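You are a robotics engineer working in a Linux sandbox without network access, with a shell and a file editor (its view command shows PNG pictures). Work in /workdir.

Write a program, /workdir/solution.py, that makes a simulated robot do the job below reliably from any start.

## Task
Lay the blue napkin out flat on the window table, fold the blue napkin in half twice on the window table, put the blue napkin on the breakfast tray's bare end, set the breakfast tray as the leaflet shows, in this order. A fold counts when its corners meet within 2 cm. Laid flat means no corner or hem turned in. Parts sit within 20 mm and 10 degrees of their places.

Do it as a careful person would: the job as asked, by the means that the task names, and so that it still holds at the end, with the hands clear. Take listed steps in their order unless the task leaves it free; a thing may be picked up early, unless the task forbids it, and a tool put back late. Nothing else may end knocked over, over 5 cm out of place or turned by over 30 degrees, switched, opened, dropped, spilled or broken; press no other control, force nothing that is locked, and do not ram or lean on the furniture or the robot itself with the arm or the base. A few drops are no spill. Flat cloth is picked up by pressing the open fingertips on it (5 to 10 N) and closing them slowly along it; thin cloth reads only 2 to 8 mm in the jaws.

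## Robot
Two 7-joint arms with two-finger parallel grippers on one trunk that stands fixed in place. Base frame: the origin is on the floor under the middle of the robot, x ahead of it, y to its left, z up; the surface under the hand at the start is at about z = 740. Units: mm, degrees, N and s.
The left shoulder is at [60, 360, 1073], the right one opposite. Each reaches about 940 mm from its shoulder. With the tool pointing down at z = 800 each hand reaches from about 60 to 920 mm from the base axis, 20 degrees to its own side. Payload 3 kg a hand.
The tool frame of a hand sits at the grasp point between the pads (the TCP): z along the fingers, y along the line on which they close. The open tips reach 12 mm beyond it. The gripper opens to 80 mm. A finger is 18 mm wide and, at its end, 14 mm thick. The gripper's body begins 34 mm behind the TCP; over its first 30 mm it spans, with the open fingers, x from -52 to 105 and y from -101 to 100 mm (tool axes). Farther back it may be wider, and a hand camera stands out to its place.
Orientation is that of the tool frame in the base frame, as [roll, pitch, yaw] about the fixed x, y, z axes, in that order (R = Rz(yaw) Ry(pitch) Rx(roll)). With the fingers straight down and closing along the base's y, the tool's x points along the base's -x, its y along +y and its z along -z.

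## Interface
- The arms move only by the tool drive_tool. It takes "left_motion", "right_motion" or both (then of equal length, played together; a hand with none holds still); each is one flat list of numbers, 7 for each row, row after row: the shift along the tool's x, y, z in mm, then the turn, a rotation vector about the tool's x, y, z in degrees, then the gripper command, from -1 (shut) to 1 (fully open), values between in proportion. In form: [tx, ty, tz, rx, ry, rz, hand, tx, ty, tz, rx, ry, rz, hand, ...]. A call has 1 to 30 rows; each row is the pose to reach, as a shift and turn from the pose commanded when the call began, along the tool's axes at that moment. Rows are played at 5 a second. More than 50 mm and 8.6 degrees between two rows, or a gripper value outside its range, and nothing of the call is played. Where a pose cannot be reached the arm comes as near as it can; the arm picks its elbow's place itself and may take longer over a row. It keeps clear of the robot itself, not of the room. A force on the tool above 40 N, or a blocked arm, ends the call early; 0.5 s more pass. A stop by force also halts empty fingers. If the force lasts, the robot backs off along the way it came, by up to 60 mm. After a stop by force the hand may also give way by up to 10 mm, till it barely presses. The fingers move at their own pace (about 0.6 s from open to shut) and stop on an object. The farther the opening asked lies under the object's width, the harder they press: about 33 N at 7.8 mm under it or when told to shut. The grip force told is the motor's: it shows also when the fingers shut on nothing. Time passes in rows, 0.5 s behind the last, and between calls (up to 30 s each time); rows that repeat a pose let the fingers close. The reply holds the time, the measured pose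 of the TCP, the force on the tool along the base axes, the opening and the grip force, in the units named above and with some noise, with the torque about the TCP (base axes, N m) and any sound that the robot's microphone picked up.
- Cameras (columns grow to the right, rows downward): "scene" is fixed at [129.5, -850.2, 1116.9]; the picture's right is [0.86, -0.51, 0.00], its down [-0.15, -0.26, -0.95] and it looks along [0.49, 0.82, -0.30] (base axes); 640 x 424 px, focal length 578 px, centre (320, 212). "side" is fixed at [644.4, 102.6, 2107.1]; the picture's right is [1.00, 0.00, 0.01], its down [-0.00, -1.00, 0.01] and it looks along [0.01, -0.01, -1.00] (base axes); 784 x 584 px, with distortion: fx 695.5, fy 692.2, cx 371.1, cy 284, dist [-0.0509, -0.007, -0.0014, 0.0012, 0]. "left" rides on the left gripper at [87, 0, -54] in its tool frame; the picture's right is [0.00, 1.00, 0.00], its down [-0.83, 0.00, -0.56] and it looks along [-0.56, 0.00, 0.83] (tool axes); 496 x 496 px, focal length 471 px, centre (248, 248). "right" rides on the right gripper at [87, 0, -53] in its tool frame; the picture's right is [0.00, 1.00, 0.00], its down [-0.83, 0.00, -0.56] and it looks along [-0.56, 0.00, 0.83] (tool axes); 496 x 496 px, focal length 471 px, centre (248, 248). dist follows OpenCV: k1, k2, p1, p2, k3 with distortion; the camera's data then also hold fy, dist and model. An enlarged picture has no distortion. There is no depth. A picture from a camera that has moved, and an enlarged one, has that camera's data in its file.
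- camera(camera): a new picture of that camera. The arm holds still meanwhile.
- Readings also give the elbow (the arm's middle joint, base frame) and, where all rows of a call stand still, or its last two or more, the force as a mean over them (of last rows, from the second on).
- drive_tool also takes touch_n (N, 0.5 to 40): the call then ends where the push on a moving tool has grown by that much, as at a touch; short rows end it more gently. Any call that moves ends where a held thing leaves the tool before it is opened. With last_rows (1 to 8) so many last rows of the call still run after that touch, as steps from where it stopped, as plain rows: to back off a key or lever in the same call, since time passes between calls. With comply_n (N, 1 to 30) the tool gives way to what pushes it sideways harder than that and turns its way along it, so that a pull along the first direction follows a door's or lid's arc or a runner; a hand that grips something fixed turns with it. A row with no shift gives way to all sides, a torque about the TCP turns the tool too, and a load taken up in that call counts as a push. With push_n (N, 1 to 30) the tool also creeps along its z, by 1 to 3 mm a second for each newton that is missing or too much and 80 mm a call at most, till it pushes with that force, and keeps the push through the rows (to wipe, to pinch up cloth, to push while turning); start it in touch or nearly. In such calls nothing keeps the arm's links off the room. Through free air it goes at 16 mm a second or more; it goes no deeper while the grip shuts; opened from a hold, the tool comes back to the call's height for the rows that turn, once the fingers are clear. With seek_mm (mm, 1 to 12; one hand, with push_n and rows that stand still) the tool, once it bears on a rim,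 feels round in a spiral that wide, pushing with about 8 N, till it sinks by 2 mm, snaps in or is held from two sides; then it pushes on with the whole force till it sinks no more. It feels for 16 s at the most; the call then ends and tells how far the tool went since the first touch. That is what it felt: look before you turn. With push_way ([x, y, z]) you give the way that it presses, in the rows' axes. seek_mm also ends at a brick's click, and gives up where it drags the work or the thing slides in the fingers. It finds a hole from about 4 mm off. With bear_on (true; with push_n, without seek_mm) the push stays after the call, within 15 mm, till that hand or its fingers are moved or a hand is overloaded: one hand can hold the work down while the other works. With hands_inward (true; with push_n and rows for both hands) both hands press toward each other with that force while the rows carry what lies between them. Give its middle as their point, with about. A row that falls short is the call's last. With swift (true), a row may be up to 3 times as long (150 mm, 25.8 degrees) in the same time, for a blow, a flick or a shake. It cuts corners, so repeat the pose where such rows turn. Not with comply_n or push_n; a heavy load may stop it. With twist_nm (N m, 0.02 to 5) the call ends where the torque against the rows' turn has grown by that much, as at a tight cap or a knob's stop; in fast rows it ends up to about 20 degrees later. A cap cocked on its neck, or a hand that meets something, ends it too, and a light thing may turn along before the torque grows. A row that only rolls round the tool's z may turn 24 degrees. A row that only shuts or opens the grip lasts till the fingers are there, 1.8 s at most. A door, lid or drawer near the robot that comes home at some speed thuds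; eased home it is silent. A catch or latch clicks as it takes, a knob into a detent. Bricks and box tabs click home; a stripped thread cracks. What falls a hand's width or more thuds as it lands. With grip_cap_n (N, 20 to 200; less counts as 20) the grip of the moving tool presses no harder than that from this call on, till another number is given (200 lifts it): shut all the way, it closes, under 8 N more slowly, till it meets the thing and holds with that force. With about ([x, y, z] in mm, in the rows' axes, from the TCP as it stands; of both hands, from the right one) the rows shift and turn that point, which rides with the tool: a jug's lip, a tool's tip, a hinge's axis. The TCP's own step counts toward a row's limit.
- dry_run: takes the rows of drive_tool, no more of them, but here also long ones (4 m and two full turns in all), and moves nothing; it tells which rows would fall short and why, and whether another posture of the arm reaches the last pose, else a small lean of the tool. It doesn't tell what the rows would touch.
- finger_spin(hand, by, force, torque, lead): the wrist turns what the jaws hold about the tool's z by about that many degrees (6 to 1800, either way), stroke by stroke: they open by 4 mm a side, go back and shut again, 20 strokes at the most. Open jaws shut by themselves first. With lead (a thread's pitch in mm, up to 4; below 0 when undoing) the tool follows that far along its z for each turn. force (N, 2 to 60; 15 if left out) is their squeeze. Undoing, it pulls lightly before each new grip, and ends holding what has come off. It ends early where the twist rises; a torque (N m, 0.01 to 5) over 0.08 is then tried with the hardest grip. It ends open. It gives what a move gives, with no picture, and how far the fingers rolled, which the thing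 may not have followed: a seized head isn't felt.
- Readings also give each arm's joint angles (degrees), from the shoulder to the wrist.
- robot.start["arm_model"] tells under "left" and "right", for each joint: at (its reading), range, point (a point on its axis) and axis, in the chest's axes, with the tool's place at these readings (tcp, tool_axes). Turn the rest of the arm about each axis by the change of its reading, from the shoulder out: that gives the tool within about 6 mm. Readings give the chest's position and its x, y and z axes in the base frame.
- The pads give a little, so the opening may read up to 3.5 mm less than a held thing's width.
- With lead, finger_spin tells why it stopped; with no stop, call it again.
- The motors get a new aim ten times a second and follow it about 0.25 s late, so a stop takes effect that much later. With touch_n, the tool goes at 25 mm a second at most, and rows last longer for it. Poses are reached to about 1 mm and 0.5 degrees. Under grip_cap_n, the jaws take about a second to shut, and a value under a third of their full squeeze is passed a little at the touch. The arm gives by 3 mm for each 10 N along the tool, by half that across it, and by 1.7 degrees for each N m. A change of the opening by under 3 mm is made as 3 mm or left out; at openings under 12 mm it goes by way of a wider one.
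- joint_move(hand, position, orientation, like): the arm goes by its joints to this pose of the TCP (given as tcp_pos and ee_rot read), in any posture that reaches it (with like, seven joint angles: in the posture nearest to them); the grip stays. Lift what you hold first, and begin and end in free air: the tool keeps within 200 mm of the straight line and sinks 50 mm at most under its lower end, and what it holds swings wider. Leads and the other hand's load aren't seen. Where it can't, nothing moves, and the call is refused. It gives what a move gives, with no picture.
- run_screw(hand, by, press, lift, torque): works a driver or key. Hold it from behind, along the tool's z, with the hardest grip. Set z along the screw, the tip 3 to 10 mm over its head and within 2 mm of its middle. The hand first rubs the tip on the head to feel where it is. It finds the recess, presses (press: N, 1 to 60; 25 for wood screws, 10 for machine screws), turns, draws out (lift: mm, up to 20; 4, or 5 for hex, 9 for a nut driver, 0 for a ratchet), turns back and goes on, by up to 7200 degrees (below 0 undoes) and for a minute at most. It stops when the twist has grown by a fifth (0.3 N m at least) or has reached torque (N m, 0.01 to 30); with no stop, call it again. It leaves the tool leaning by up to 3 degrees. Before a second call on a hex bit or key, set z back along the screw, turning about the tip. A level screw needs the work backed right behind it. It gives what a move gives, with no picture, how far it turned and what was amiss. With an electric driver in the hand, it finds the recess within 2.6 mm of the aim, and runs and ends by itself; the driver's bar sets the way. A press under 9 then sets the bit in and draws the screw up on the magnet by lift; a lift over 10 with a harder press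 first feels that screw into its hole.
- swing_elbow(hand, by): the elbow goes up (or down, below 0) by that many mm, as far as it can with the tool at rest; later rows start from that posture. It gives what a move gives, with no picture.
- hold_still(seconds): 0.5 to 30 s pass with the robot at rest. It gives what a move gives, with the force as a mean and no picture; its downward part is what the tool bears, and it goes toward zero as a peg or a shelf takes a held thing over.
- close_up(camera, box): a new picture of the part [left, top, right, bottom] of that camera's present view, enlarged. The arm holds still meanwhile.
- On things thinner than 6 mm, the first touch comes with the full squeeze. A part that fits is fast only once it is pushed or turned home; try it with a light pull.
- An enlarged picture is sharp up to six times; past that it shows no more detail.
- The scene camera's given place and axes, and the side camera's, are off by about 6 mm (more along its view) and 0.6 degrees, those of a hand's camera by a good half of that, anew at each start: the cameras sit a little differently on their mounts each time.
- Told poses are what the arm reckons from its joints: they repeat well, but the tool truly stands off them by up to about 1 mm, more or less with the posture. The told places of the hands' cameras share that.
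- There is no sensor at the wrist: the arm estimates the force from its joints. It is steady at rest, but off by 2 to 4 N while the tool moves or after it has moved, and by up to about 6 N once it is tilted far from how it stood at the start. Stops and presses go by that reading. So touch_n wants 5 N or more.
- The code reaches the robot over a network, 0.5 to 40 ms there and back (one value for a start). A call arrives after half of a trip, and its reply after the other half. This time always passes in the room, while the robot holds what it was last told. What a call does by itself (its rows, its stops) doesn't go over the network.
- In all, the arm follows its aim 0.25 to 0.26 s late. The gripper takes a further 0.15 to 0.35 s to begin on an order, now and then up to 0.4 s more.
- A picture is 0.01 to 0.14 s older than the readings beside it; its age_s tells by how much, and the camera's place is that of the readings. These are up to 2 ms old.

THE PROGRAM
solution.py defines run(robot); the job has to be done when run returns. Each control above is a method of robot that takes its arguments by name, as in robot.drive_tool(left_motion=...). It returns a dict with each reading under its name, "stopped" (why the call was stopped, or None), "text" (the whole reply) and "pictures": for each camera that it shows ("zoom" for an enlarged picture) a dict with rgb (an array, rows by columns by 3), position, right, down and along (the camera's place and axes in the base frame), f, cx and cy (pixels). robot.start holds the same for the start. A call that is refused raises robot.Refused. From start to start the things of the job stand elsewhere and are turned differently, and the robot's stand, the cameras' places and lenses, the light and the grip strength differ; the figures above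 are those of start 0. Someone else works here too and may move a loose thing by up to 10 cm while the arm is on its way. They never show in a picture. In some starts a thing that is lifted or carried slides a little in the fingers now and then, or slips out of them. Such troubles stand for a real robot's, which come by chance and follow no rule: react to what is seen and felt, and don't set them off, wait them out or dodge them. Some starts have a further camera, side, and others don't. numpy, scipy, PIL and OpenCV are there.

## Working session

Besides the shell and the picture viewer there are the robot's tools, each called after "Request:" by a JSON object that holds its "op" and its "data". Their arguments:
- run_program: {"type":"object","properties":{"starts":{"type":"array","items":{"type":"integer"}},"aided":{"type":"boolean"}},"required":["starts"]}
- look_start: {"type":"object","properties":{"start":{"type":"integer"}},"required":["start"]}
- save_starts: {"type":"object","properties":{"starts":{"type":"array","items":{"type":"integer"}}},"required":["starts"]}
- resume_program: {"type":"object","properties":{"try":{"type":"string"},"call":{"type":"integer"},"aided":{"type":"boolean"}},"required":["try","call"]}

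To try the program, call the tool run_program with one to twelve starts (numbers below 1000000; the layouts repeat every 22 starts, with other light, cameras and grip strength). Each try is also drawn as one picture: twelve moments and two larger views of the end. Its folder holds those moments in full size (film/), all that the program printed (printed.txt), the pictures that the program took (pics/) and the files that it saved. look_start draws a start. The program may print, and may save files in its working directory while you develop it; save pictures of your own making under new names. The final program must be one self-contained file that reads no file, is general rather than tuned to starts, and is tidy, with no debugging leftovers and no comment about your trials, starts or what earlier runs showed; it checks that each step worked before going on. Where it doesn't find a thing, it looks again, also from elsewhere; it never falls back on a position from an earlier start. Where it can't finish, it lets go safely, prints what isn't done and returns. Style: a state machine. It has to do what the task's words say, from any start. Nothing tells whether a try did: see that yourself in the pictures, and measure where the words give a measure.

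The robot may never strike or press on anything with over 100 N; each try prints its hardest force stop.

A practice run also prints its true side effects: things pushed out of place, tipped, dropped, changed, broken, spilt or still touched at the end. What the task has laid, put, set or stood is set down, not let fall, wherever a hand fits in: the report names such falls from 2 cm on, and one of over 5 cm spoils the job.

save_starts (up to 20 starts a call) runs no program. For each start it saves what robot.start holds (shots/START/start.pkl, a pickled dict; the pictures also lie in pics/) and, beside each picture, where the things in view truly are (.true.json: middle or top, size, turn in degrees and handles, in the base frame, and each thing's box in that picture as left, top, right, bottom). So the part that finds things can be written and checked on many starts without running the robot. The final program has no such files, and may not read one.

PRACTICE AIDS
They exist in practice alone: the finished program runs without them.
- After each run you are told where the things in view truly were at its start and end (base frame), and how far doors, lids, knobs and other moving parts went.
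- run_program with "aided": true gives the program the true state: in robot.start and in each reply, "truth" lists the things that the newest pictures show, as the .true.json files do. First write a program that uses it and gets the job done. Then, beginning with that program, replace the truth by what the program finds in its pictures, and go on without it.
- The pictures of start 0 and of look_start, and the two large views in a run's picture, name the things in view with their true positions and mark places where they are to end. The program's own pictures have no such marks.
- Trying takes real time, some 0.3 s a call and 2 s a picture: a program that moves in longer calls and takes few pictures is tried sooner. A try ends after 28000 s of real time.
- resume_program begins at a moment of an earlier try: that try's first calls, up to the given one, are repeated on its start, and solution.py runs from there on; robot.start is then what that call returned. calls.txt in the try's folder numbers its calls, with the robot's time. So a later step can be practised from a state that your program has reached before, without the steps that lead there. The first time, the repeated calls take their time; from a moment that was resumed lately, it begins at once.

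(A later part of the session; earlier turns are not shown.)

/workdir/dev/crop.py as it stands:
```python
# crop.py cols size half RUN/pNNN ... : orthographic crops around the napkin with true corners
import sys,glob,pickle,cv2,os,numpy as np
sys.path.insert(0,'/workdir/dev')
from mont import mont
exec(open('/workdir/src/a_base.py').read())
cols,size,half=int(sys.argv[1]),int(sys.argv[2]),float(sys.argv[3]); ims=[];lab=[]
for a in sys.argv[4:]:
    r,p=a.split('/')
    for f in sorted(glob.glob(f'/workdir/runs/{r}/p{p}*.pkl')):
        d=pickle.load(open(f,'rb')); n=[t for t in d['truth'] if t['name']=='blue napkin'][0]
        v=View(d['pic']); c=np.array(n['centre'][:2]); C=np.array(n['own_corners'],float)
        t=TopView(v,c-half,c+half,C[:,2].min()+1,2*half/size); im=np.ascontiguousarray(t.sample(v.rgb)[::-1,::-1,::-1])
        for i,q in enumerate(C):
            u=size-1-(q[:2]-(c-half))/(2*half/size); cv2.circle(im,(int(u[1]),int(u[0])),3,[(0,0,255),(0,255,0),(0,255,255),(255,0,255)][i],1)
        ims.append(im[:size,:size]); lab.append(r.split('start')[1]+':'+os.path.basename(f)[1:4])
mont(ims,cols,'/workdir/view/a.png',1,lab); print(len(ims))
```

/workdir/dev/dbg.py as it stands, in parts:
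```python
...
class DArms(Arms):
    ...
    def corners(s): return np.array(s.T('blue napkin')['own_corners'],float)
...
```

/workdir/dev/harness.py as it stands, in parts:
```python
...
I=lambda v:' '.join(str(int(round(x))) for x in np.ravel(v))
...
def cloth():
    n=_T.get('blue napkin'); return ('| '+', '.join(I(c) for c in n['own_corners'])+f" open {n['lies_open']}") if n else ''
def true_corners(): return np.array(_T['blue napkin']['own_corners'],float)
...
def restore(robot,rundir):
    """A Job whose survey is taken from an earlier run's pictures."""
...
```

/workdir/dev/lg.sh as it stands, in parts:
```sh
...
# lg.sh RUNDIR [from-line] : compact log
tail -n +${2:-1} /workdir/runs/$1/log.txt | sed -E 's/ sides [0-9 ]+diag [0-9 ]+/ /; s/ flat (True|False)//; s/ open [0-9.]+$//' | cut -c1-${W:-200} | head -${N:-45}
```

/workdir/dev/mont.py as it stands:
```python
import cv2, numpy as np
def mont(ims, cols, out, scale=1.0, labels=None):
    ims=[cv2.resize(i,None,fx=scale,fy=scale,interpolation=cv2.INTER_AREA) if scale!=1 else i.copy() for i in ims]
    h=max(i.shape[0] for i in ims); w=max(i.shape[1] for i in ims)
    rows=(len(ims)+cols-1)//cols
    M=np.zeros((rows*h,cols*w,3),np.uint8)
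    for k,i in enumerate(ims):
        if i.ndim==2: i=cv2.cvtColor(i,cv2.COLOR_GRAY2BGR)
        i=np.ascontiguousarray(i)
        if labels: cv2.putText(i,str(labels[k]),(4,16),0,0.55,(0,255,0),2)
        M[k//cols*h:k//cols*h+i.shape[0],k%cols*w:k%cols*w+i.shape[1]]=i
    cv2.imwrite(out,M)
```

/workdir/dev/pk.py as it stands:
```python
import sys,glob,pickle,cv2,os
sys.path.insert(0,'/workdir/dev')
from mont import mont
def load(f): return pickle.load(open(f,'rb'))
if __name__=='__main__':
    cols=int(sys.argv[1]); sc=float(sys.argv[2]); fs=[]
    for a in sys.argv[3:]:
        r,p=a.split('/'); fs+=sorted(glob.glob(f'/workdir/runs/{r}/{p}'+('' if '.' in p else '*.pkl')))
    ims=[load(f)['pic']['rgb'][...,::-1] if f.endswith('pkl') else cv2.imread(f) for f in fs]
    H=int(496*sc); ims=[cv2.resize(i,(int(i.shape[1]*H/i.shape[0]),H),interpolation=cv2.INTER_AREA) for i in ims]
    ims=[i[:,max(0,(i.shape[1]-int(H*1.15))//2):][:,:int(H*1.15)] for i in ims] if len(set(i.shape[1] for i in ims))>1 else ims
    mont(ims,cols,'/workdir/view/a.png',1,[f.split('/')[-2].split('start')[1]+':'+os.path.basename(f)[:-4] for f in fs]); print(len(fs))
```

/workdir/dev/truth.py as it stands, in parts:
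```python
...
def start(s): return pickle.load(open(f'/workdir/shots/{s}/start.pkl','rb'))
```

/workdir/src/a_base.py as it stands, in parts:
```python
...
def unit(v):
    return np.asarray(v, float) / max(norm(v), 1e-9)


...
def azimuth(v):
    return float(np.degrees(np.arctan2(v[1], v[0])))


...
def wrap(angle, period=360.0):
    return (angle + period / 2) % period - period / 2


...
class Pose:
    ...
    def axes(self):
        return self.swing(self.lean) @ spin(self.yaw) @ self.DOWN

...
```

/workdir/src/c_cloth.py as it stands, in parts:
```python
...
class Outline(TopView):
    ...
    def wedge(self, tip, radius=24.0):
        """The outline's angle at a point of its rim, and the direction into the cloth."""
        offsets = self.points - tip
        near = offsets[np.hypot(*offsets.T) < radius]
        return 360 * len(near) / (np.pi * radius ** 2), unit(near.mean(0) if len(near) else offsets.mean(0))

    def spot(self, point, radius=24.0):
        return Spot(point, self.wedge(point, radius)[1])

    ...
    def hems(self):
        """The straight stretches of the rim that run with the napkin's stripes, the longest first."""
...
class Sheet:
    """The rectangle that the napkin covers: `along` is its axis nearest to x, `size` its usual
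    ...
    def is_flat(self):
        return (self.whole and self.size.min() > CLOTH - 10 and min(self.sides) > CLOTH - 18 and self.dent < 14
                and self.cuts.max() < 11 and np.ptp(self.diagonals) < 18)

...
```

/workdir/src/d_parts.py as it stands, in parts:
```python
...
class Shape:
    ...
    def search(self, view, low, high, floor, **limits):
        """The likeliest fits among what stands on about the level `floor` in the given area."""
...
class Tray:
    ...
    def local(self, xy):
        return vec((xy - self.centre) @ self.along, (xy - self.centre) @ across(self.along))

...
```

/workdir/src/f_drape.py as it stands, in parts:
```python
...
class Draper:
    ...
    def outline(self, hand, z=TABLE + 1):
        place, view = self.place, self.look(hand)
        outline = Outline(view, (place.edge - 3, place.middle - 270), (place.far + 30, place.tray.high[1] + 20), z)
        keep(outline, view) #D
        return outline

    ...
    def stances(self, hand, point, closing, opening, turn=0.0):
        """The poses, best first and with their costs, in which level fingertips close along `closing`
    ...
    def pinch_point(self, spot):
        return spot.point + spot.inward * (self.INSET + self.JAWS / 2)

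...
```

View /workdir/view/a.png

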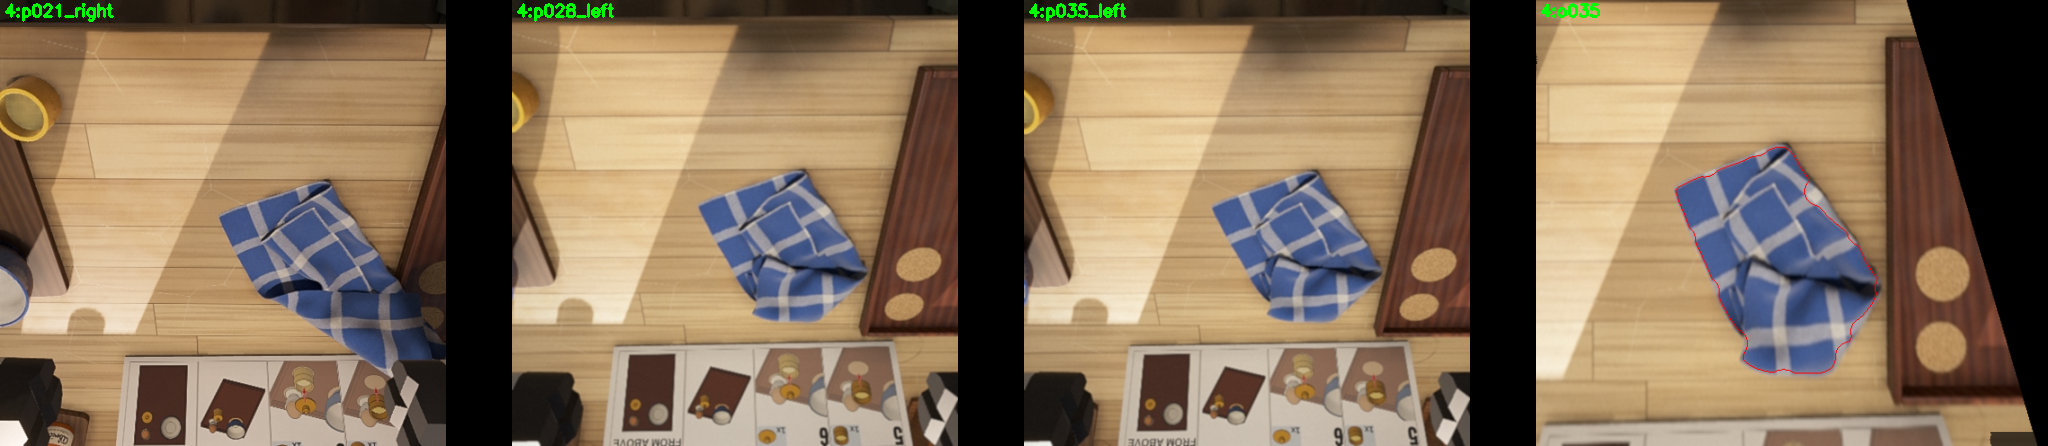

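```bash
cd /workdir && cat dev/ik.py && python - <<'EOF'
import pickle,glob
st=pickle.load(open('shots/0/start.pkl','rb'))
for h in ('left','right'): print(h,st['arm_model'][h]['range'])
for s,ns in ((0,(12,28,64,80,96,97,104,112,117,122,139,147)),(9,(12,71,87,95,102,110))):
    for n in ns:
        for f in glob.glob(f'runs/045_start{s}/p{n:03d}*.pkl'):
            d=pickle.load(open(f,'rb'))['now']; print(s,n,[round(x) for x in d['left_joint angles']],[round(x) for x in d['right_joint angles']],[round(x) for x in d['right_tcp_pos']],[round(x) for x in d['right_elbow']])
EOF
grep -n "" runs/045_start9/log.txt | sed -n '33,37p' | cut -c1-220; grep shove runs/045_start0/log.txt | cut -c1-100
```

```text
src=open('/workdir/dev/fake.py').read().split("if __name__")[0]; exec(src)
S0=L('/workdir/shots/0/start.pkl')
class Model:
    def __init__(s,hand):
        m=S0['arm_model'][hand]; s.q0=np.array(m['at']); s.P=np.array(m['point'])+S0['chest position']; s.A=units(np.array(m['axis'],float)); s.tcp=np.array(m['tcp'])+S0['chest position']; s.R=np.array(m['tool_axes'],float).T; s.range=np.array(m['range'])
    def fk(s,q):
        R=np.eye(3); t=np.zeros(3); P=[];A=[]
        for i in range(7):
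            P.append(R@s.P[i]+t); A.append(R@s.A[i])
            Q=Rotation.from_rotvec(s.A[i]*(q[i]-s.q0[i]),degrees=True).as_matrix()
            t=R@(s.P[i]-Q@s.P[i])+t; R=R@Q
        return R@s.tcp+t,R@s.R,np.array(P),np.array(A)
    def step(s,q,pose,j3=None,n=12):
        q=np.array(q,float)
        for _ in range(n):
            p,R,P,A=s.fk(q); e=np.r_[(pose.p-p)/300,Rotation.from_matrix(pose.axes@R.T).as_rotvec()]
            J=np.c_[np.cross(A,p-P)/300,A].T
            if j3 is not None: J=np.vstack([J,np.eye(7)[2]*.3]); e=np.r_[e,np.radians(j3-q[2])*.3]
            d=np.linalg.solve(J.T@J+1e-4*np.eye(7),J.T@e); d*=min(1,.2/np.abs(d).max()); q=q+np.degrees(d)
            if np.abs(d).max()<2e-3: break
        return q
M={h:Model(h) for h in HANDS}
if __name__=='__main__':
    r,a,w=world(20)
    print(np.round(M['left'].fk([34.2,22.0,-9.7,100.6,-161.7,-32.6,100.0])[0]),np.round(M['left'].fk([26.5,39.3,-5.2,96.7,11.5,61.5,-75.0])[0]))
    stops=[(-60,80,0),(-60,80,40),(-55,-12,85),(-17,2,85),(-10,40,70),(30,190,35),(40,345,0),(-55,170,0),(290,100,0),(100,85,-18),(25,22,50)]
    for j3 in (0,45,70):
      for lane in (-40,172):
        Workplace.lane=lane
        for width in (325,165):
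            c=Clamp(w,HANDS,width)
            for h in HANDS:
                q=M[h].step([-j3*.6,30,j3,110,0,50,-70],c.station(*stops[0])[h],j3,60); out=[]; lo=q.copy(); hi=q.copy()
                for s0,s1 in zip(stops,stops[1:]):
                    for t in np.linspace(0,1,9)[1:]:
                        q=M[h].step(q,a.within_reach(h,c.station(*s0)[h].toward(c.station(*s1)[h],t)),j3); lo=np.minimum(lo,q); hi=np.maximum(hi,q)
                    out.append('%d/%d'%(q[4],q[5]))
                    if s1==stops[3]: el=M[h].fk(q)[2][3]; qq=q
                print(j3,lane,width,h[0],' '.join(out),'| min6 %d'%lo[5],'elbow',I(el),'q',I(qq))
left [[-164.0, 164.0], [-99.0, 99.0], [-164.0, 164.0], [6.0, 174.0], [-164.0, 164.0], [-33.0, 179.0], [-209.0, 119.0]]
right [[-164.0, 164.0], [-99.0, 99.0], [-164.0, 164.0], [6.0, 174.0], [-164.0, 164.0], [-33.0, 179.0], [-209.0, 119.0]]
0 12 [13, -5, 12, 117, 1, 68, 25] [7, -22, 10, 134, 4, 68, 15] [470, -220, 1120] [14, -351, 1396]
0 28 [22, -4, 4, 116, 0, 68, 26] [7, -22, 11, 134, 4, 68, 15] [471, -218, 1120] [15, -350, 1396]
0 64 [17, -5, 9, 117, 1, 68, 25] [-31, -31, 43, 133, 22, 72, 0] [472, -218, 1121] [-5, -254, 1375]
0 80 [10, -4, 15, 116, 1, 68, 25] [-35, -33, 46, 133, 24, 73, -1] [470, -217, 1120] [-9, -238, 1368]
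0 96 [8, 35, 3, 104, -6, 60, -77] [10, 49, 23, 84, -10, 66, -56] [630, -30, 825] [337, -277, 1225]
0 97 [8, 35, 3, 104, -6, 60, -77] [10, 49, 23, 84, -10, 66, -56] [630, -30, 825] [337, -277, 1225]
0 104 [19, -5, 7, 117, 1, 68, 25] [137, 38, -128, 132, 30, 76, -6] [470, -218, 1121] [-9, -207, 1353]
0 112 [12, -4, 13, 116, 1, 68, 25] [111, -75, -59, 128, -58, 103, 67] [470, -218, 1120] [231, -609, 1196]
0 117 [12, -5, 13, 117, 1, 67, 25] [111, -75, -59, 129, -58, 103, 68] [468, -218, 1120] [230, -610, 1197]
0 122 [13, -5, 12, 117, 1, 68, 25] [107, -68, -60, 129, -54, 97, 64] [471, -218, 1119] [208, -604, 1231]
0 139 [-6, 42, 29, 99, -9, 59, -65] [19, 47, 12, 85, 5, 62, -64] [629, -5, 825] [325, -250, 1229]
0 147 [20, -5, 5, 117, 0, 68, 26] [18, -22, 1, 134, 0, 67, 19] [470, -218, 1120] [21, -372, 1397]
9 12 [12, -7, 9, 119, 1, 68, 21] [14, -19, 10, 131, 4, 67, 22] [469, -168, 1120] [32, -352, 1398]
9 71 [20, -7, 1, 120, 0, 67, 22] [-15, -24, 36, 131, 15, 69, 13] [469, -168, 1120] [10, -297, 1389]
9 87 [4, 35, 5, 105, -18, 62, -72] [20, 51, 14, 78, -2, 67, -58] [631, 10, 824] [330, -238, 1211]
9 95 [22, -7, -1, 119, 0, 68, 22] [141, 35, -125, 129, 28, 74, 1] [471, -168, 1121] [-5, -219, 1360]
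9 102 [7, -7, 14, 120, 2, 68, 21] [143, 32, -127, 130, 26, 73, 3] [471, -168, 1120] [-3, -232, 1367]
9 110 [7, -7, 14, 119, 2, 68, 20] [81, -29, -49, 130, -23, 72, 44] [470, -168, 1121] [105, -475, 1375]
33:#102 202s LOOK 1 size 331 165 span 343 169 sides 162 338 162 328 diag 366 374 cuts 1 -4 3 2 dent 5 c 711 162 a2 flat False gaps 10 20 330 332 334 336 | 543 226 757, 872 240 742, 876 249 741, 540 237 741 open 0.51
34:#102 202s shove ['795 221 755 -58 0 0', '602 101 755 62 0 0']
35:#106 210s shoved L[751 162 754|-60] w0.0 fz8 R[554 47 754|60] w0.0 fz7 | 499 176 745, 830 178 742, 834 187 741, 503 185 729 open 0.51
36:#108 213s SETBACK it found no way there; nothing moved L[749 162 970|-60] w0.0 fz-0 R[554 47 969|60] w0.0 fz-2
37:#110 216s LOOK 1 size 310 166 span 319 170 sides 165 316 163 308 diag 349 356 cuts 0 -4 2 1 dent 3 c 678 103 a0 flat False gaps 9 19 326 330 331 335 | 498 175 743, 829 178 742, 833 186 741, 503 184 727 open 0.51
#80 148s shove ['592 233 755 -60 0 0', '591 13 755 90 0 -4']
#84 156s shoved L[554 228 754|-60] w0.0 fz9 R[554 9 754|90] w0.0 fz6 | 507 -46 723, 503 287 722, 831
#104 199s shove ['566 224 755 0 0 0', '674 8 755 120 0 0']
#109 213s shoved L[801 176 754|-90] w0.0 fz9 R[585 60 754|31] w0.0 fz7 | 540 190 742, 871 208 746, 8
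#112 217s shove ['797 178 755 -58 0 0', '604 57 755 62 0 0']
#117 226s shove ['797 178 755 -58 0 0', '604 57 755 62 0 0']
#122 236s shove ['798 179 755 -58 0 0', '604 58 755 62 0 0']
#126 245s shoved L[752 120 754|-60] w0.0 fz8 R[554 7 754|60] w0.0 fz9 | 498 143 731, 827 148 744, 82
#147 290s shove ['623 80 755 -186 0 0']
#151 306s shoved L[654 79 755|-1] w79.6 fz10 R[470 -218 1120|-0] w79.9 fz1 | 741 -8 743, 734 -1 741,
#154 309s shove ['634 77 755 -91 0 0']
#158 318s shoved L[553 62 754|-90] w79.9 fz4 R[470 -218 1120|-0] w79.9 fz2 | 667 -4 743, 669 4 742, 
```

```bash
cd /workdir && grep -h "neighbours" runs/045_start{1,9,10,11}/log.txt | cut -c1-120; grep -hE "^#(84|105|112) .*LOOK" runs/045_start1/log.txt | cut -c1-170;  grep -hE "^#(167|192) .*LOOK" runs/045_start3/log.txt | cut -c1-170; grep -hE "^#(125|132) .*LOOK" runs/045_start10/log.txt | cut -c1-170; python dev/crop.py 6 400 230 045_start1/084 045_start1/112 045_start1/140 045_start3/167 045_start3/192 045_start10/132 045_start1/032 045_start9/157 045_start10/048 045_start11/032 045_start11/130 045_start5/073
```

```text
#32 53s neighbours [('633 194', 223)]
#59 107s neighbours [('688 36', 258)]
#48 89s neighbours [('595 219', 279)]
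#157 317s neighbours [('657 135', 290)]
#48 87s neighbours []
#91 173s neighbours [('585 186', 275)]
#153 305s neighbours [('618 161', 253), ('526 275', 317), ('660 162', 220)]
#32 58s neighbours [('652 187', 228)]
#130 270s neighbours [('615 260', 241)]
#84 153s LOOK 0 size 323 302 span 333 327 sides 286 326 325 282 diag 441 417 cuts 7 -3 -6 28 dent 24 c 706 34 a-2 flat False gaps 255 285 331 335 394 451 | 612 173 741, 8
#105 195s LOOK 0 size 324 304 span 337 333 sides 249 316 331 314 diag 446 405 cuts 10 -4 -12 42 dent 36 c 695 65 a-5 flat False gaps 220 300 332 334 367 456 | 579 152 741
#112 208s LOOK 0 size 318 309 span 332 328 sides 269 323 326 305 diag 444 419 cuts 6 -6 -6 31 dent 29 c 706 58 a-3 flat False gaps 236 303 330 331 388 453 | 577 152 741, 
#167 332s LOOK 0 size 325 321 span 338 334 sides 288 287 332 295 diag 429 421 cuts 34 5 -6 32 dent 24 c 691 62 a-6 flat False gaps 247 261 283 332 390 399 | 568 -61 764, 
#192 378s LOOK 0 size 325 331 span 338 336 sides 326 311 328 335 diag 469 450 cuts -1 10 -5 3 dent 8 c 708 57 a1 flat False gaps 318 327 329 329 458 463 | 544 -114 747, 8
#125 244s LOOK 0 size 325 324 span 333 331 sides 313 309 318 322 diag 440 452 cuts 12 3 7 5 dent 11 c 691 124 a-9 flat False gaps 311 325 328 329 455 458 | 831 -64 745, 8
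#132 257s LOOK 0 size 324 328 span 334 336 sides 327 324 317 311 diag 443 461 cuts 5 -1 13 0 dent 9 c 705 120 a-3 flat False gaps 318 319 329 331 449 467 | 868 -52 745, 8
12
```

View /workdir/view/a.png

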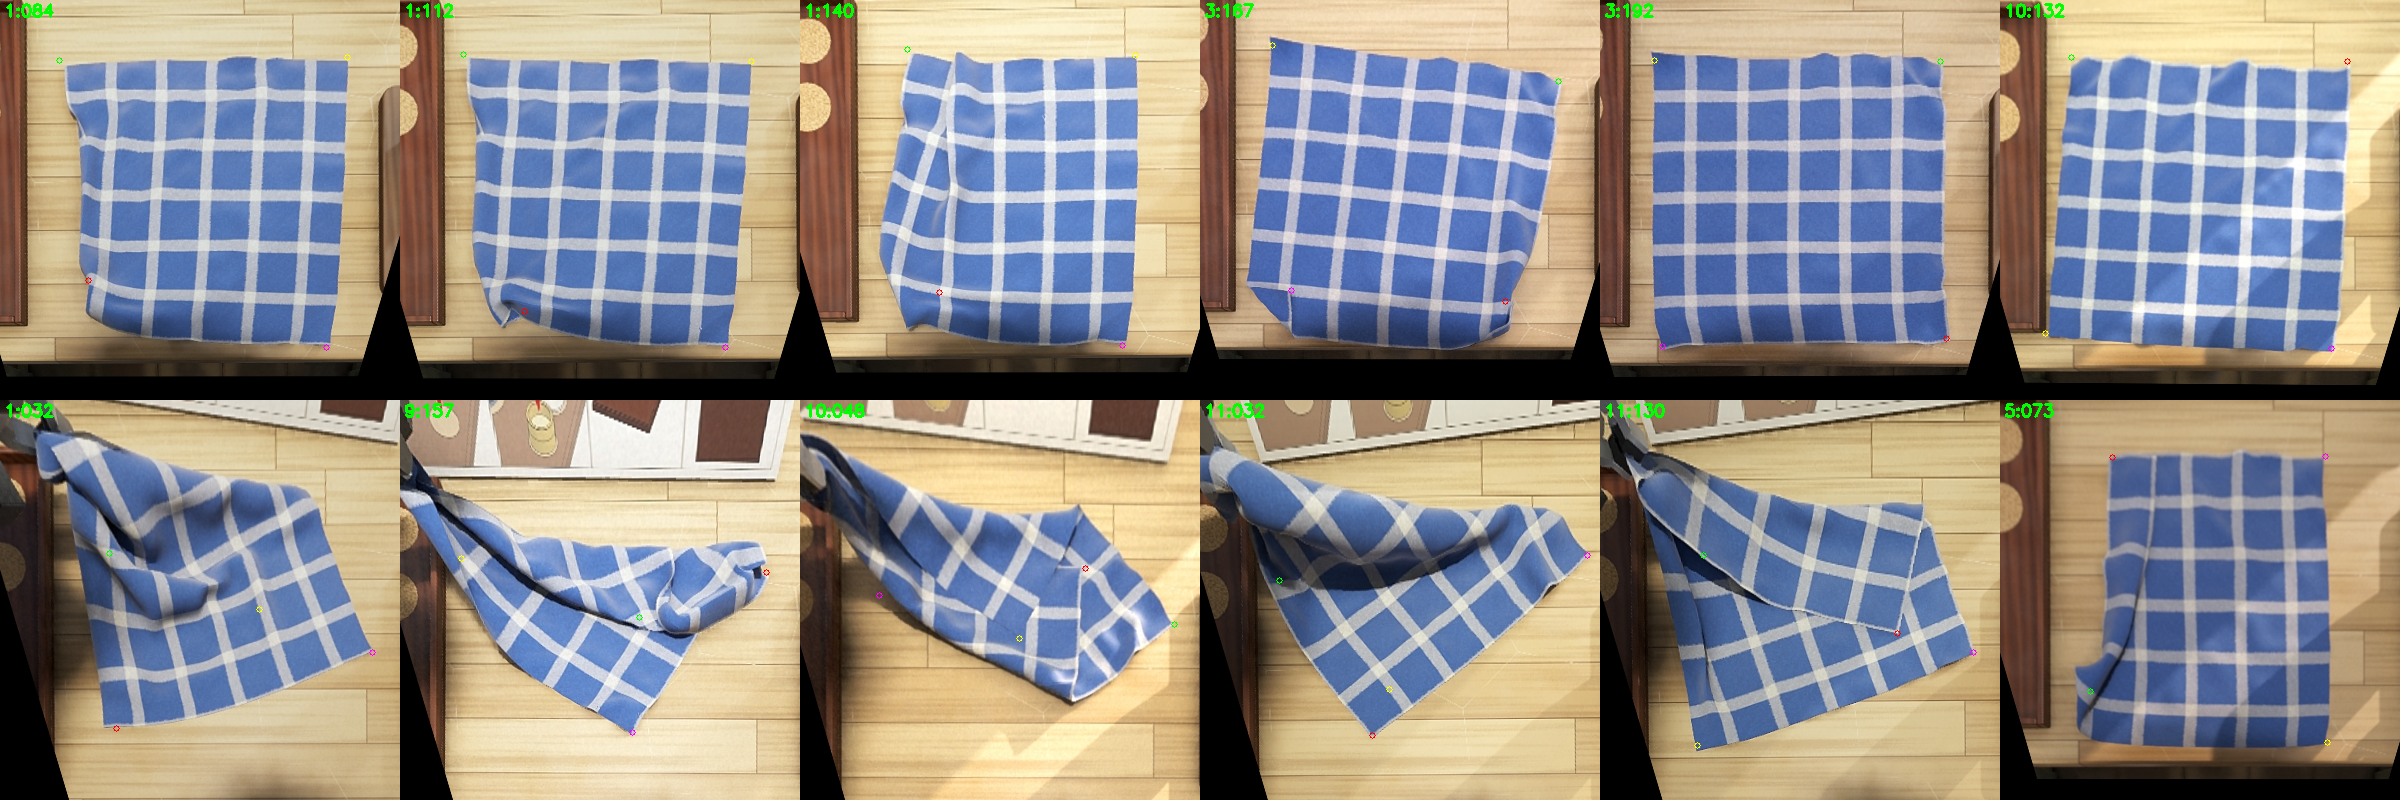

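```bash
cd /workdir && cat > dev/off.py <<'EOF'
import sys,glob,pickle,os,re
os.makedirs('/tmp/o_start0',exist_ok=True); os.chdir('/tmp/o_start0')
for p in 'a_base,b_arms,c_cloth,d_parts,e_table,f_drape,h_job'.split(','): exec(compile(open(f'/workdir/src/{p}.py').read(),p,'exec'))
exec(open('/workdir/dev/harness.py').read())
log=keep=lambda *a:None
class Rob:
    class Refused(Exception): pass
    def __init__(s,S): s.start=pickle.load(open(f'/workdir/shots/{S%22}/start.pkl','rb'))
_J={}
def at_pic(rundir,n,z=741):
    """job, outline, true napkin for picture n of a run"""
    if rundir not in _J: _J[rundir]=restore(Rob(int(rundir.split('start')[1])),rundir)
    j=_J[rundir]; d=pickle.load(open(glob.glob(f'/workdir/runs/{rundir}/p{n:03d}*.pkl')[0],'rb')); j.arms.now.update(d['now'])
    j.arms.call=lambda c,**a:{'pictures':{d['cam']:d['pic']}}
    return j,j.draper.outline(d['cam'],z),([t for t in d['truth'] if t['name']=='blue napkin'] or [None])[0]
def looks(run,pat):
    for f in sorted(glob.glob(f'/workdir/runs/{run}_start*/log.txt')):
        for l in open(f):
            if re.search(pat,l): yield f.split('/')[-2],int(l.split()[0][1:]),l
EOF
cat > /tmp/t1.py <<'EOF'
exec(open('/workdir/dev/off.py').read())
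for run in ('024','045'):
  for r,n,l in looks(run,r'LOOK( 0)? size 3[12]\d 3\d\d|LOOK( 0)? size 3\d\d 3[12]\d|LOOK( 0)? size 33\d 33\d'):
    j,o,t=at_pic(r,n); s=Sheet(o)
    if s.cuts.max()>24 or s.size.min()<312: continue
    ways=np.array([(-1,-1),(1,-1),(1,1),(-1,1)])/2**.5; C=np.array(t['own_corners'],float); out=[]
    for i,w in enumerate(ways):
        d=s.local@w; b=(d>d.max()-8).sum()/16-4; k=np.argmin(np.hypot(*(C[:,:2]-s.corners[i]).T))
        out.append('%2d/%2d/%2d^%-2d'%(s.cuts[i],b,d.max()-C[k,:2]@s.axes.T@w,C[k,2]-741))
    print(r[1:].replace('_start',':'),n,' '.join(out),'sz',I(s.size),'side',round(min(s.sides)),'dd',round(np.ptp(s.diagonals)),'dent',round(s.dent),t['lies_open'],'F'*s.is_flat())
j,o,t=at_pic('045_start1',84); d=j.draper
for hem in o.hems():
    if hem.length<200 or abs(hem.inward[0])<.77: continue
    along=unit(hem.left-hem.right)
    for (hand,end),share in itertools.product(zip(HANDS,(hem.left,hem.right)),(1,.5,0)):
        slant=share*np.clip((180-o.wedge(end)[0])/90,0,1); spot=Spot(end-along*SIDE[hand]*13*(1-slant),unit(hem.inward-along*SIDE[hand]*slant))
        st=d.stances(hand,d.pinch_point(spot),spot.inward,48,wrap(90-azimuth(along))); print(round(hem.length),hand,share,I(d.pinch_point(spot)),len(st),st and I([st[0][1].yaw,*st[0][1].lean]))
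EOF
python /tmp/t1.py
```

```text
24:12 80 10/ 3/ 2^0   3/ 1/-5^0   2/ 1/-2^0  -3/ 1/ 0^14 sz 319 330 side 306 dd 13 dent 9 0.97 Traceback (most recent call last):
  File "/tmp/t1.py", line 10, in <module>
    print(r[1:].replace('_start',':'),n,' '.join(out),'sz',I(s.size),'side',round(min(s.sides)),'dd',round(np.ptp(s.diagonals)),'dent',round(s.dent),t['lies_open'],'F'*s.is_flat())
                                                                                                                                                                    ~~~^~~~~~~~~~~~
TypeError: can't multiply sequence by non-int of type 'numpy.bool'
```

```bash
cd /workdir && sed -i "s/'F'\*s.is_flat()/'F'*bool(s.is_flat())/" /tmp/t1.py && python /tmp/t1.py
```

```text
24:12 80 10/ 3/ 2^0   3/ 1/-5^0   2/ 1/-2^0  -3/ 1/ 0^14 sz 319 330 side 306 dd 13 dent 9 0.97 
24:12 103  3/ 2/-7^0   3/ 2/-6^0   3/ 1/-2^0   6/ 2/-2^1  sz 329 328 side 321 dd 3 dent 7 0.99 F
24:13 113  4/ 3/-2^0   4/ 2/-2^0   1/ 1/-3^1   0/ 3/-3^0  sz 326 329 side 319 dd 3 dent 6 0.98 F
24:16 74  2/ 1/-7^0   0/ 0/ 3^11  1/ 2/-4^0   1/ 3/-3^0  sz 331 328 side 322 dd 3 dent 5 0.99 F
24:17 103  5/ 2/-2^0   6/ 2/-8^0   1/ 1/-5^2   1/ 2/-1^0  sz 330 327 side 319 dd 1 dent 7 0.99 F
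24:18 81  2/ 1/-6^2   3/ 3/-2^0   2/ 0/-2^2   0/ 2/-2^0  sz 329 328 side 316 dd 1 dent 6 0.99 F
24:18 164  2/ 1/-3^0   2/ 1/ 3^11  4/ 2/-5^0   8/ 6/ 1^15 sz 332 328 side 319 dd 4 dent 6 0.98 F
24:19 60  3/ 2/-9^0   3/ 2/-3^0  14/ 1/24^0   2/ 3/-3^0  sz 332 322 side 299 dd 11 dent 17 0.96 
24:20 72  4/ 3/-3^1   2/ 1/-3^4   4/ 1/-5^0   2/ 3/-3^0  sz 330 325 side 317 dd 3 dent 6 0.99 F
24:21 56  8/ 4/-4^3   4/ 2/-4^0   2/ 2/-3^0   3/ 3/-1^9  sz 328 325 side 315 dd 2 dent 8 0.97 F
24:22 118  5/ 3/-4^1  -1/ 1/ 7^11 -1/ 0/ 0^3   7/ 3/-4^0  sz 333 328 side 319 dd 1 dent 9 0.99 F
24:25 134  0/ 1/-7^4  15/ 4/-6^0  -3/ 0/ 3^3   6/ 1/-1^3  sz 329 328 side 316 dd 26 dent 11 0.98 
45:0 80  2/ 1/-5^0   5/ 2/-2^0   1/ 1/ 2^7  -1/ 2/-4^0  sz 327 327 side 314 dd 0 dent 7 0.98 F
45:10 125 12/ 1/-8^0   2/ 1/-7^4   6/ 9/-6^0   4/ 2/ 1^10 sz 325 324 side 309 dd 11 dent 11 0.97 
45:10 132  4/ 1/ 0^0   0/ 1/-6^4  12/ 8/-5^0   0/ 2/ 0^7  sz 324 328 side 311 dd 18 dent 9 0.97 
45:10 178  0/ 1/ 0^0   4/ 2/-7^4   2/ 2/-13^0   5/ 4/-1^0  sz 324 320 side 314 dd 8 dent 4 0.97 F
45:2 80  4/ 1/-3^0   1/ 2/ 0^0   2/ 1/-7^0   2/ 3/-4^0  sz 330 326 side 320 dd 4 dent 6 0.99 F
45:3 192 -1/ 2/-4^6  10/ 6/-3^0  -4/ 1/ 9^14  2/ 2/-4^1  sz 325 331 side 311 dd 18 dent 8 0.96 
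45:5 97  6/ 2/-4^0   4/ 2/-6^0   0/ 2/-1^1   7/ 2/-2^5  sz 331 325 side 319 dd 5 dent 7 0.97 F
45:6 62  4/ 1/-2^12  6/ 3/-4^0   2/ 2/-5^0   4/ 3/-3^0  sz 332 327 side 320 dd 3 dent 7 0.99 F
45:7 63  1/ 2/ 0^10  4/ 3/-4^0   3/ 2/-7^0   0/ 2/-3^2  sz 329 322 side 320 dd 1 dent 5 0.97 F
45:8 99  0/ 1/-1^5   5/ 2/-2^3   4/ 1/-4^2   1/ 2/-1^0  sz 327 325 side 312 dd 4 dent 6 0.96 F
45:9 71  5/ 2/-4^6   2/ 0/ 4^11  2/ 1/-3^0   3/ 2/-2^0  sz 331 326 side 318 dd 2 dent 6 0.99 F
325 left 1 834 176 3 -49 5 -6
325 left 0.5 828 180 3 -66 3 -7
325 left 0 825 187 5 -88 0 -4
325 right 1 839 -99 0 []
325 right 0.5 833 -103 0 []
325 right 0 831 -112 0 []
257 left 1 591 132 16 -109 0 0
257 left 0.5 593 135 16 -101 0 0
257 left 0 593 138 16 -93 0 0
257 right 1 569 -80 27 126 0 0
257 right 0.5 574 -84 27 110 0 0
257 right 0 577 -92 13 87 0 0
```

```bash
cd /workdir && for s in 0 2 5 6 7 10; do grep TRAY runs/045_start$s/log.txt | sed -E 's/ sides.*( c [0-9])/\1/; s/flat.*//' | tr '\n' ' '; grep -h "^#.*shove \[" runs/045_start$s/log.txt | tail -1 | cut -c1-60; done; cat > /tmp/t2.py <<'EOF'
exec(open('/workdir/dev/off.py').read())
for s in range(12):
    j,o,t=at_pic(f'045_start{s}',12); tr=j.place.tray; print(s,np.round(tr.centre,1),round(tr.length),round(tr.width),round(azimuth(tr.along),1),end=' | ')
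EOF
python /tmp/t2.py
```

```text
#172 348s TRAY size 163 173 span 168 178 c 677 428 a-4  #154 309s shove ['634 77 755 -91 0 0']
#162 334s TRAY size 163 165 span 168 172 c 682 272 a0  #169 346s TRAY size 162 169 span 167 173 c 672 270 a-1  #162 334s shove ['682 272 762 -90 0 0']
#179 378s TRAY size 169 159 span 174 161 c 691 428 a0  #186 388s TRAY size 170 159 span 174 161 c 672 425 a0  #179 378s shove ['691 428 762 0 0 0']
#144 295s TRAY size 170 166 span 176 169 c 701 378 a-3  #151 305s TRAY size 169 164 span 175 168 c 674 374 a-0  #144 295s shove ['701 378 762 -3 0 0']
#145 304s TRAY size 171 171 span 176 173 c 699 380 a-1  #152 314s TRAY size 171 170 span 175 173 c 673 374 a-1  #145 304s shove ['699 380 762 -1 0 0']
#260 541s TRAY size 168 156 span 173 158 c 674 424 a3  #267 551s TRAY size 169 157 span 172 158 c 666 424 a0  #260 541s shove ['674 424 762 3 0 0']
0 [743. 424.] 366 244 0.0 | 1 [744.  374.2] 368 247 0.4 | 2 [742. 271.] 368 246 0.0 | 3 [742. 376.] 372 248 0.0 | 4 [746. 477.] 372 246 0.0 | 5 [743. 427.] 370 246 0.0 | 6 [745.2 374.7] 375 247 -0.3 | 7 [745. 374.] 370 244 0.0 | 8 [741. 375.] 362 246 0.0 | 9 [743.6 475.9] 368 246 0.4 | 10 [737. 424.] 358 244 0.0 | 11 [743. 426.] 366 244 0.0 | 
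```

```bash
cd /workdir && for d in runs/016_start*; do echo "== ${d##*start} $(grep -c RESULT $d/log.txt)"; grep -B3 -E "SETBACK|STOP" $d/log.txt | grep -vE "^--|plan|crockery" | sed -E 's/ err [-0-9. ]+/ /g; s/ fz-?[0-9]+//g' | cut -c1-170 | head -7; done 2>/dev/null | head -70
```

```text
== 46 4
#78 114s grasped egg
#78 114s carry level 776.0
#79 116s   STOP stopped in row 6 (right hand): the held thing left the tool; the commanded pose is now the measured one L[490 265 1100|-0] w80.1 R[685 -317 805|30] w21.3
#79 116s SETBACK the egg has slipped out L[490 265 1100|-0] w80.1 R[685 -317 805|30] w21.3
#85 122s see egg[691 -308 760 t0 s0.32 T90]
#85 122s SETBACK the egg is not where it was L[490 266 1100|-0] w80.1 R[682 -317 827|30] w79.5
== 47 5
== 51 5
== 52 1
#42 54s RESULT bowl[846 429 809 t0 s0.78 T0]
#44 54s SETBACK there is no room to grasp the egg cup L[491 366 1101|-0] w80.2 R[468 -266 1120|-0] w79.4
#48 55s SETBACK there is no room to grasp the egg cup L[490 366 1100|-0] w80.2 R[470 -266 1120|0] w79.4
#61 72s down egg -0.1
#63 76s put egg[591 34 763 t0 s1.00 T0]
#64 79s SETBACK there is no room to grasp the egg L[491 367 1100|-0] w80.2 R[472 -267 1121|0] w80.2
#77 94s down egg -0.5
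== 53 0
== 56 5
== 58 1
#58 80s see egg cup[589 32 781 t0 s0.64 T0]
#61 86s grasped egg cup
#63 89s SETBACK the egg cup was missed L[589 32 836|-60] w68.5 R[471 -268 1119|0] w79.9
#69 97s see egg cup[790 -492 797 t22 s0.29 T0]
#69 97s SETBACK the egg cup is not where it was L[490 364 1100|0] w79.9 R[808 -425 836|15] w79.9
== 60 5
== 61 0
== 63 4
#146 212s grasped lid
#146 212s carry level 776.0
#147 214s   STOP stopped in row 7 (left hand): the held thing left the tool; the commanded pose is now the measured one L[670 132 824|-45] w0.0 R[470 -270 1120|0] w79.9
#147 214s SETBACK the lid has slipped out L[670 132 824|-45] w0.0 R[470 -270 1120|0] w79.9
#151 217s SETBACK not found L[490 363 1100|-0] w79.9 R[470 -270 1120|0] w79.9
== 64 4
#88 134s carry level 776.0
#90 138s held egg[897 211 830 t24 s0.44 T1] expected egg[890 207 841 t0 s1.00 T1] 0.2
#90 138s see egg cup[910 201 802 t35 s0.40 T19]
#90 138s SETBACK the egg cup is not where it was L[890 207 848|-150] w41.0 R[469 -366 1119|0] w79.7
#96 148s see egg[574 4 759 t0 s0.03 T21]
#96 148s SETBACK the egg is not where it was L[490 267 1100|-0] w79.9 R[588 10 824|60] w79.7
#105 160s grasped butter pot
== 65 5
```

```bash
cd /workdir && grep -E "cup" runs/016_start64/log.txt | grep -v crockery | sed -n '1,12p' | cut -c1-170; grep -E "^#(5[0-9]|6[0-9]) " runs/016_start64/log.txt | grep -E "plan|STOP|NOTE" | cut -c1-170; echo; grep -E "^#(5[4-9]|6[0-3]) " runs/016_start58/log.txt | cut -c1-170; python - <<'EOF'
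import json,glob
for f in sorted(glob.glob('/workdir/shots/8/pics/*.true.json'))[-1:]:
    d=json.load(open(f)); d=d if isinstance(d,list) else d.get('things',d)
    for t in d:
        if any(k in t['name'] for k in('crockery','egg','pot','bowl')): print({k:v for k,v in t.items() if k not in('box',)})
EOF
python dev/pk.py 5 0.8 016_start58/p058 016_start58/p06 016_start64/p06[0-9] 016_start64/p090
```

```text
#44 58s see egg cup[790 -516 781 t0 s0.72 err 0.3 -0.8 -0.9 T0]
#47 63s grasped egg cup
#49 69s held egg cup[590 14 856 t2 s0.61 err 1.3 -0.2 -0.3 T0] expected egg cup[590 14 855 t0 s1.00 err 0.7 -0.5 -0.9 T0] 0.61
#51 72s down egg cup -1.1
#53 75s put egg cup[590 14 781 t0 s1.00 err 0.5 0.3 -1.1 T0]
#56 81s see egg cup[591 15 783 t0 s0.71 err 0.7 0.8 0.6 T0]
#59 87s grasped egg cup
#61 90s held egg cup[890 207 816 t24 s0.77 err -7.5 -0.0 1.0 T1] expected egg cup[890 207 818 t0 s1.00 err 1.4 -0.0 1.3 T1] 0.62
#63 95s down egg cup 4.1
#65 98s put egg cup[890 207 793 t0 s1.00 err -7.1 7.2 -1.9 T19]
#69 101s RESULT egg cup[895 202 795 t21 s0.70 err 5.6 2.4 1.5 T19]
#90 138s see egg cup[910 201 802 t35 s0.40 err 17.2 -10.1 10.5 T19]
#54 78s plan left 590 14 780 -30 17 -10 18.4
#56 81s plan left 591 15 782 -30 17 -10 18.4

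#55 74s put egg cup[590 32 782 t0 s1.00 err 2.2 0.1 -0.0 T0]
#56 77s plan left 590 32 781 -60 10 -17 5.7
#58 80s see egg cup[589 32 781 t0 s0.64 err 0.8 -0.2 -0.8 T0]
#58 80s plan left 589 32 780 -60 10 -17 5.7
#61 86s grasped egg cup
#63 89s SETBACK the egg cup was missed L[589 32 836|-60] w68.5 fz-1 R[471 -268 1119|0] w79.9 fz-1
{'name': 'coffee bowl', 'centre': [765.0, -225.0, 782.0], 'size': [106.0, 103.0, 61.0], 'yaw': -90.0, 'tilt': 0, 'foot_top_z': [752.0, 813.0]}
{'name': 'egg cup', 'centre': [844.0, -319.0, 768.0], 'size': [48.0, 48.0, 42.0], 'yaw': -14.0, 'tilt': 29, 'foot_top_z': [736.0, 801.0]}
{'name': 'butter pot', 'centre': [609.0, -215.0, 772.0], 'size': [50.0, 50.0, 40.0], 'yaw': 31.0, 'tilt': 0, 'foot_top_z': [752.0, 792.0]}
{'name': 'boiled egg', 'centre': [715.0, -320.0, 780.0], 'size': [42.0, 42.0, 54.0], 'yaw': -90.0, 'tilt': 0, 'foot_top_z': [753.0, 808.0]}
{'name': 'butter pot lid', 'centre': [632.0, -305.0, 767.0], 'size': [52.0, 52.0, 30.0], 'yaw': -90.0, 'tilt': 0, 'foot_top_z': [752.0, 782.0]}
{'name': 'crockery board', 'centre': [710.0, -260.0, 751.0], 'size': [200.0, 240.0, 23.0], 'yaw': -90.0, 'tilt': 0, 'foot_top_z': [740.0, 763.0]}
10
```

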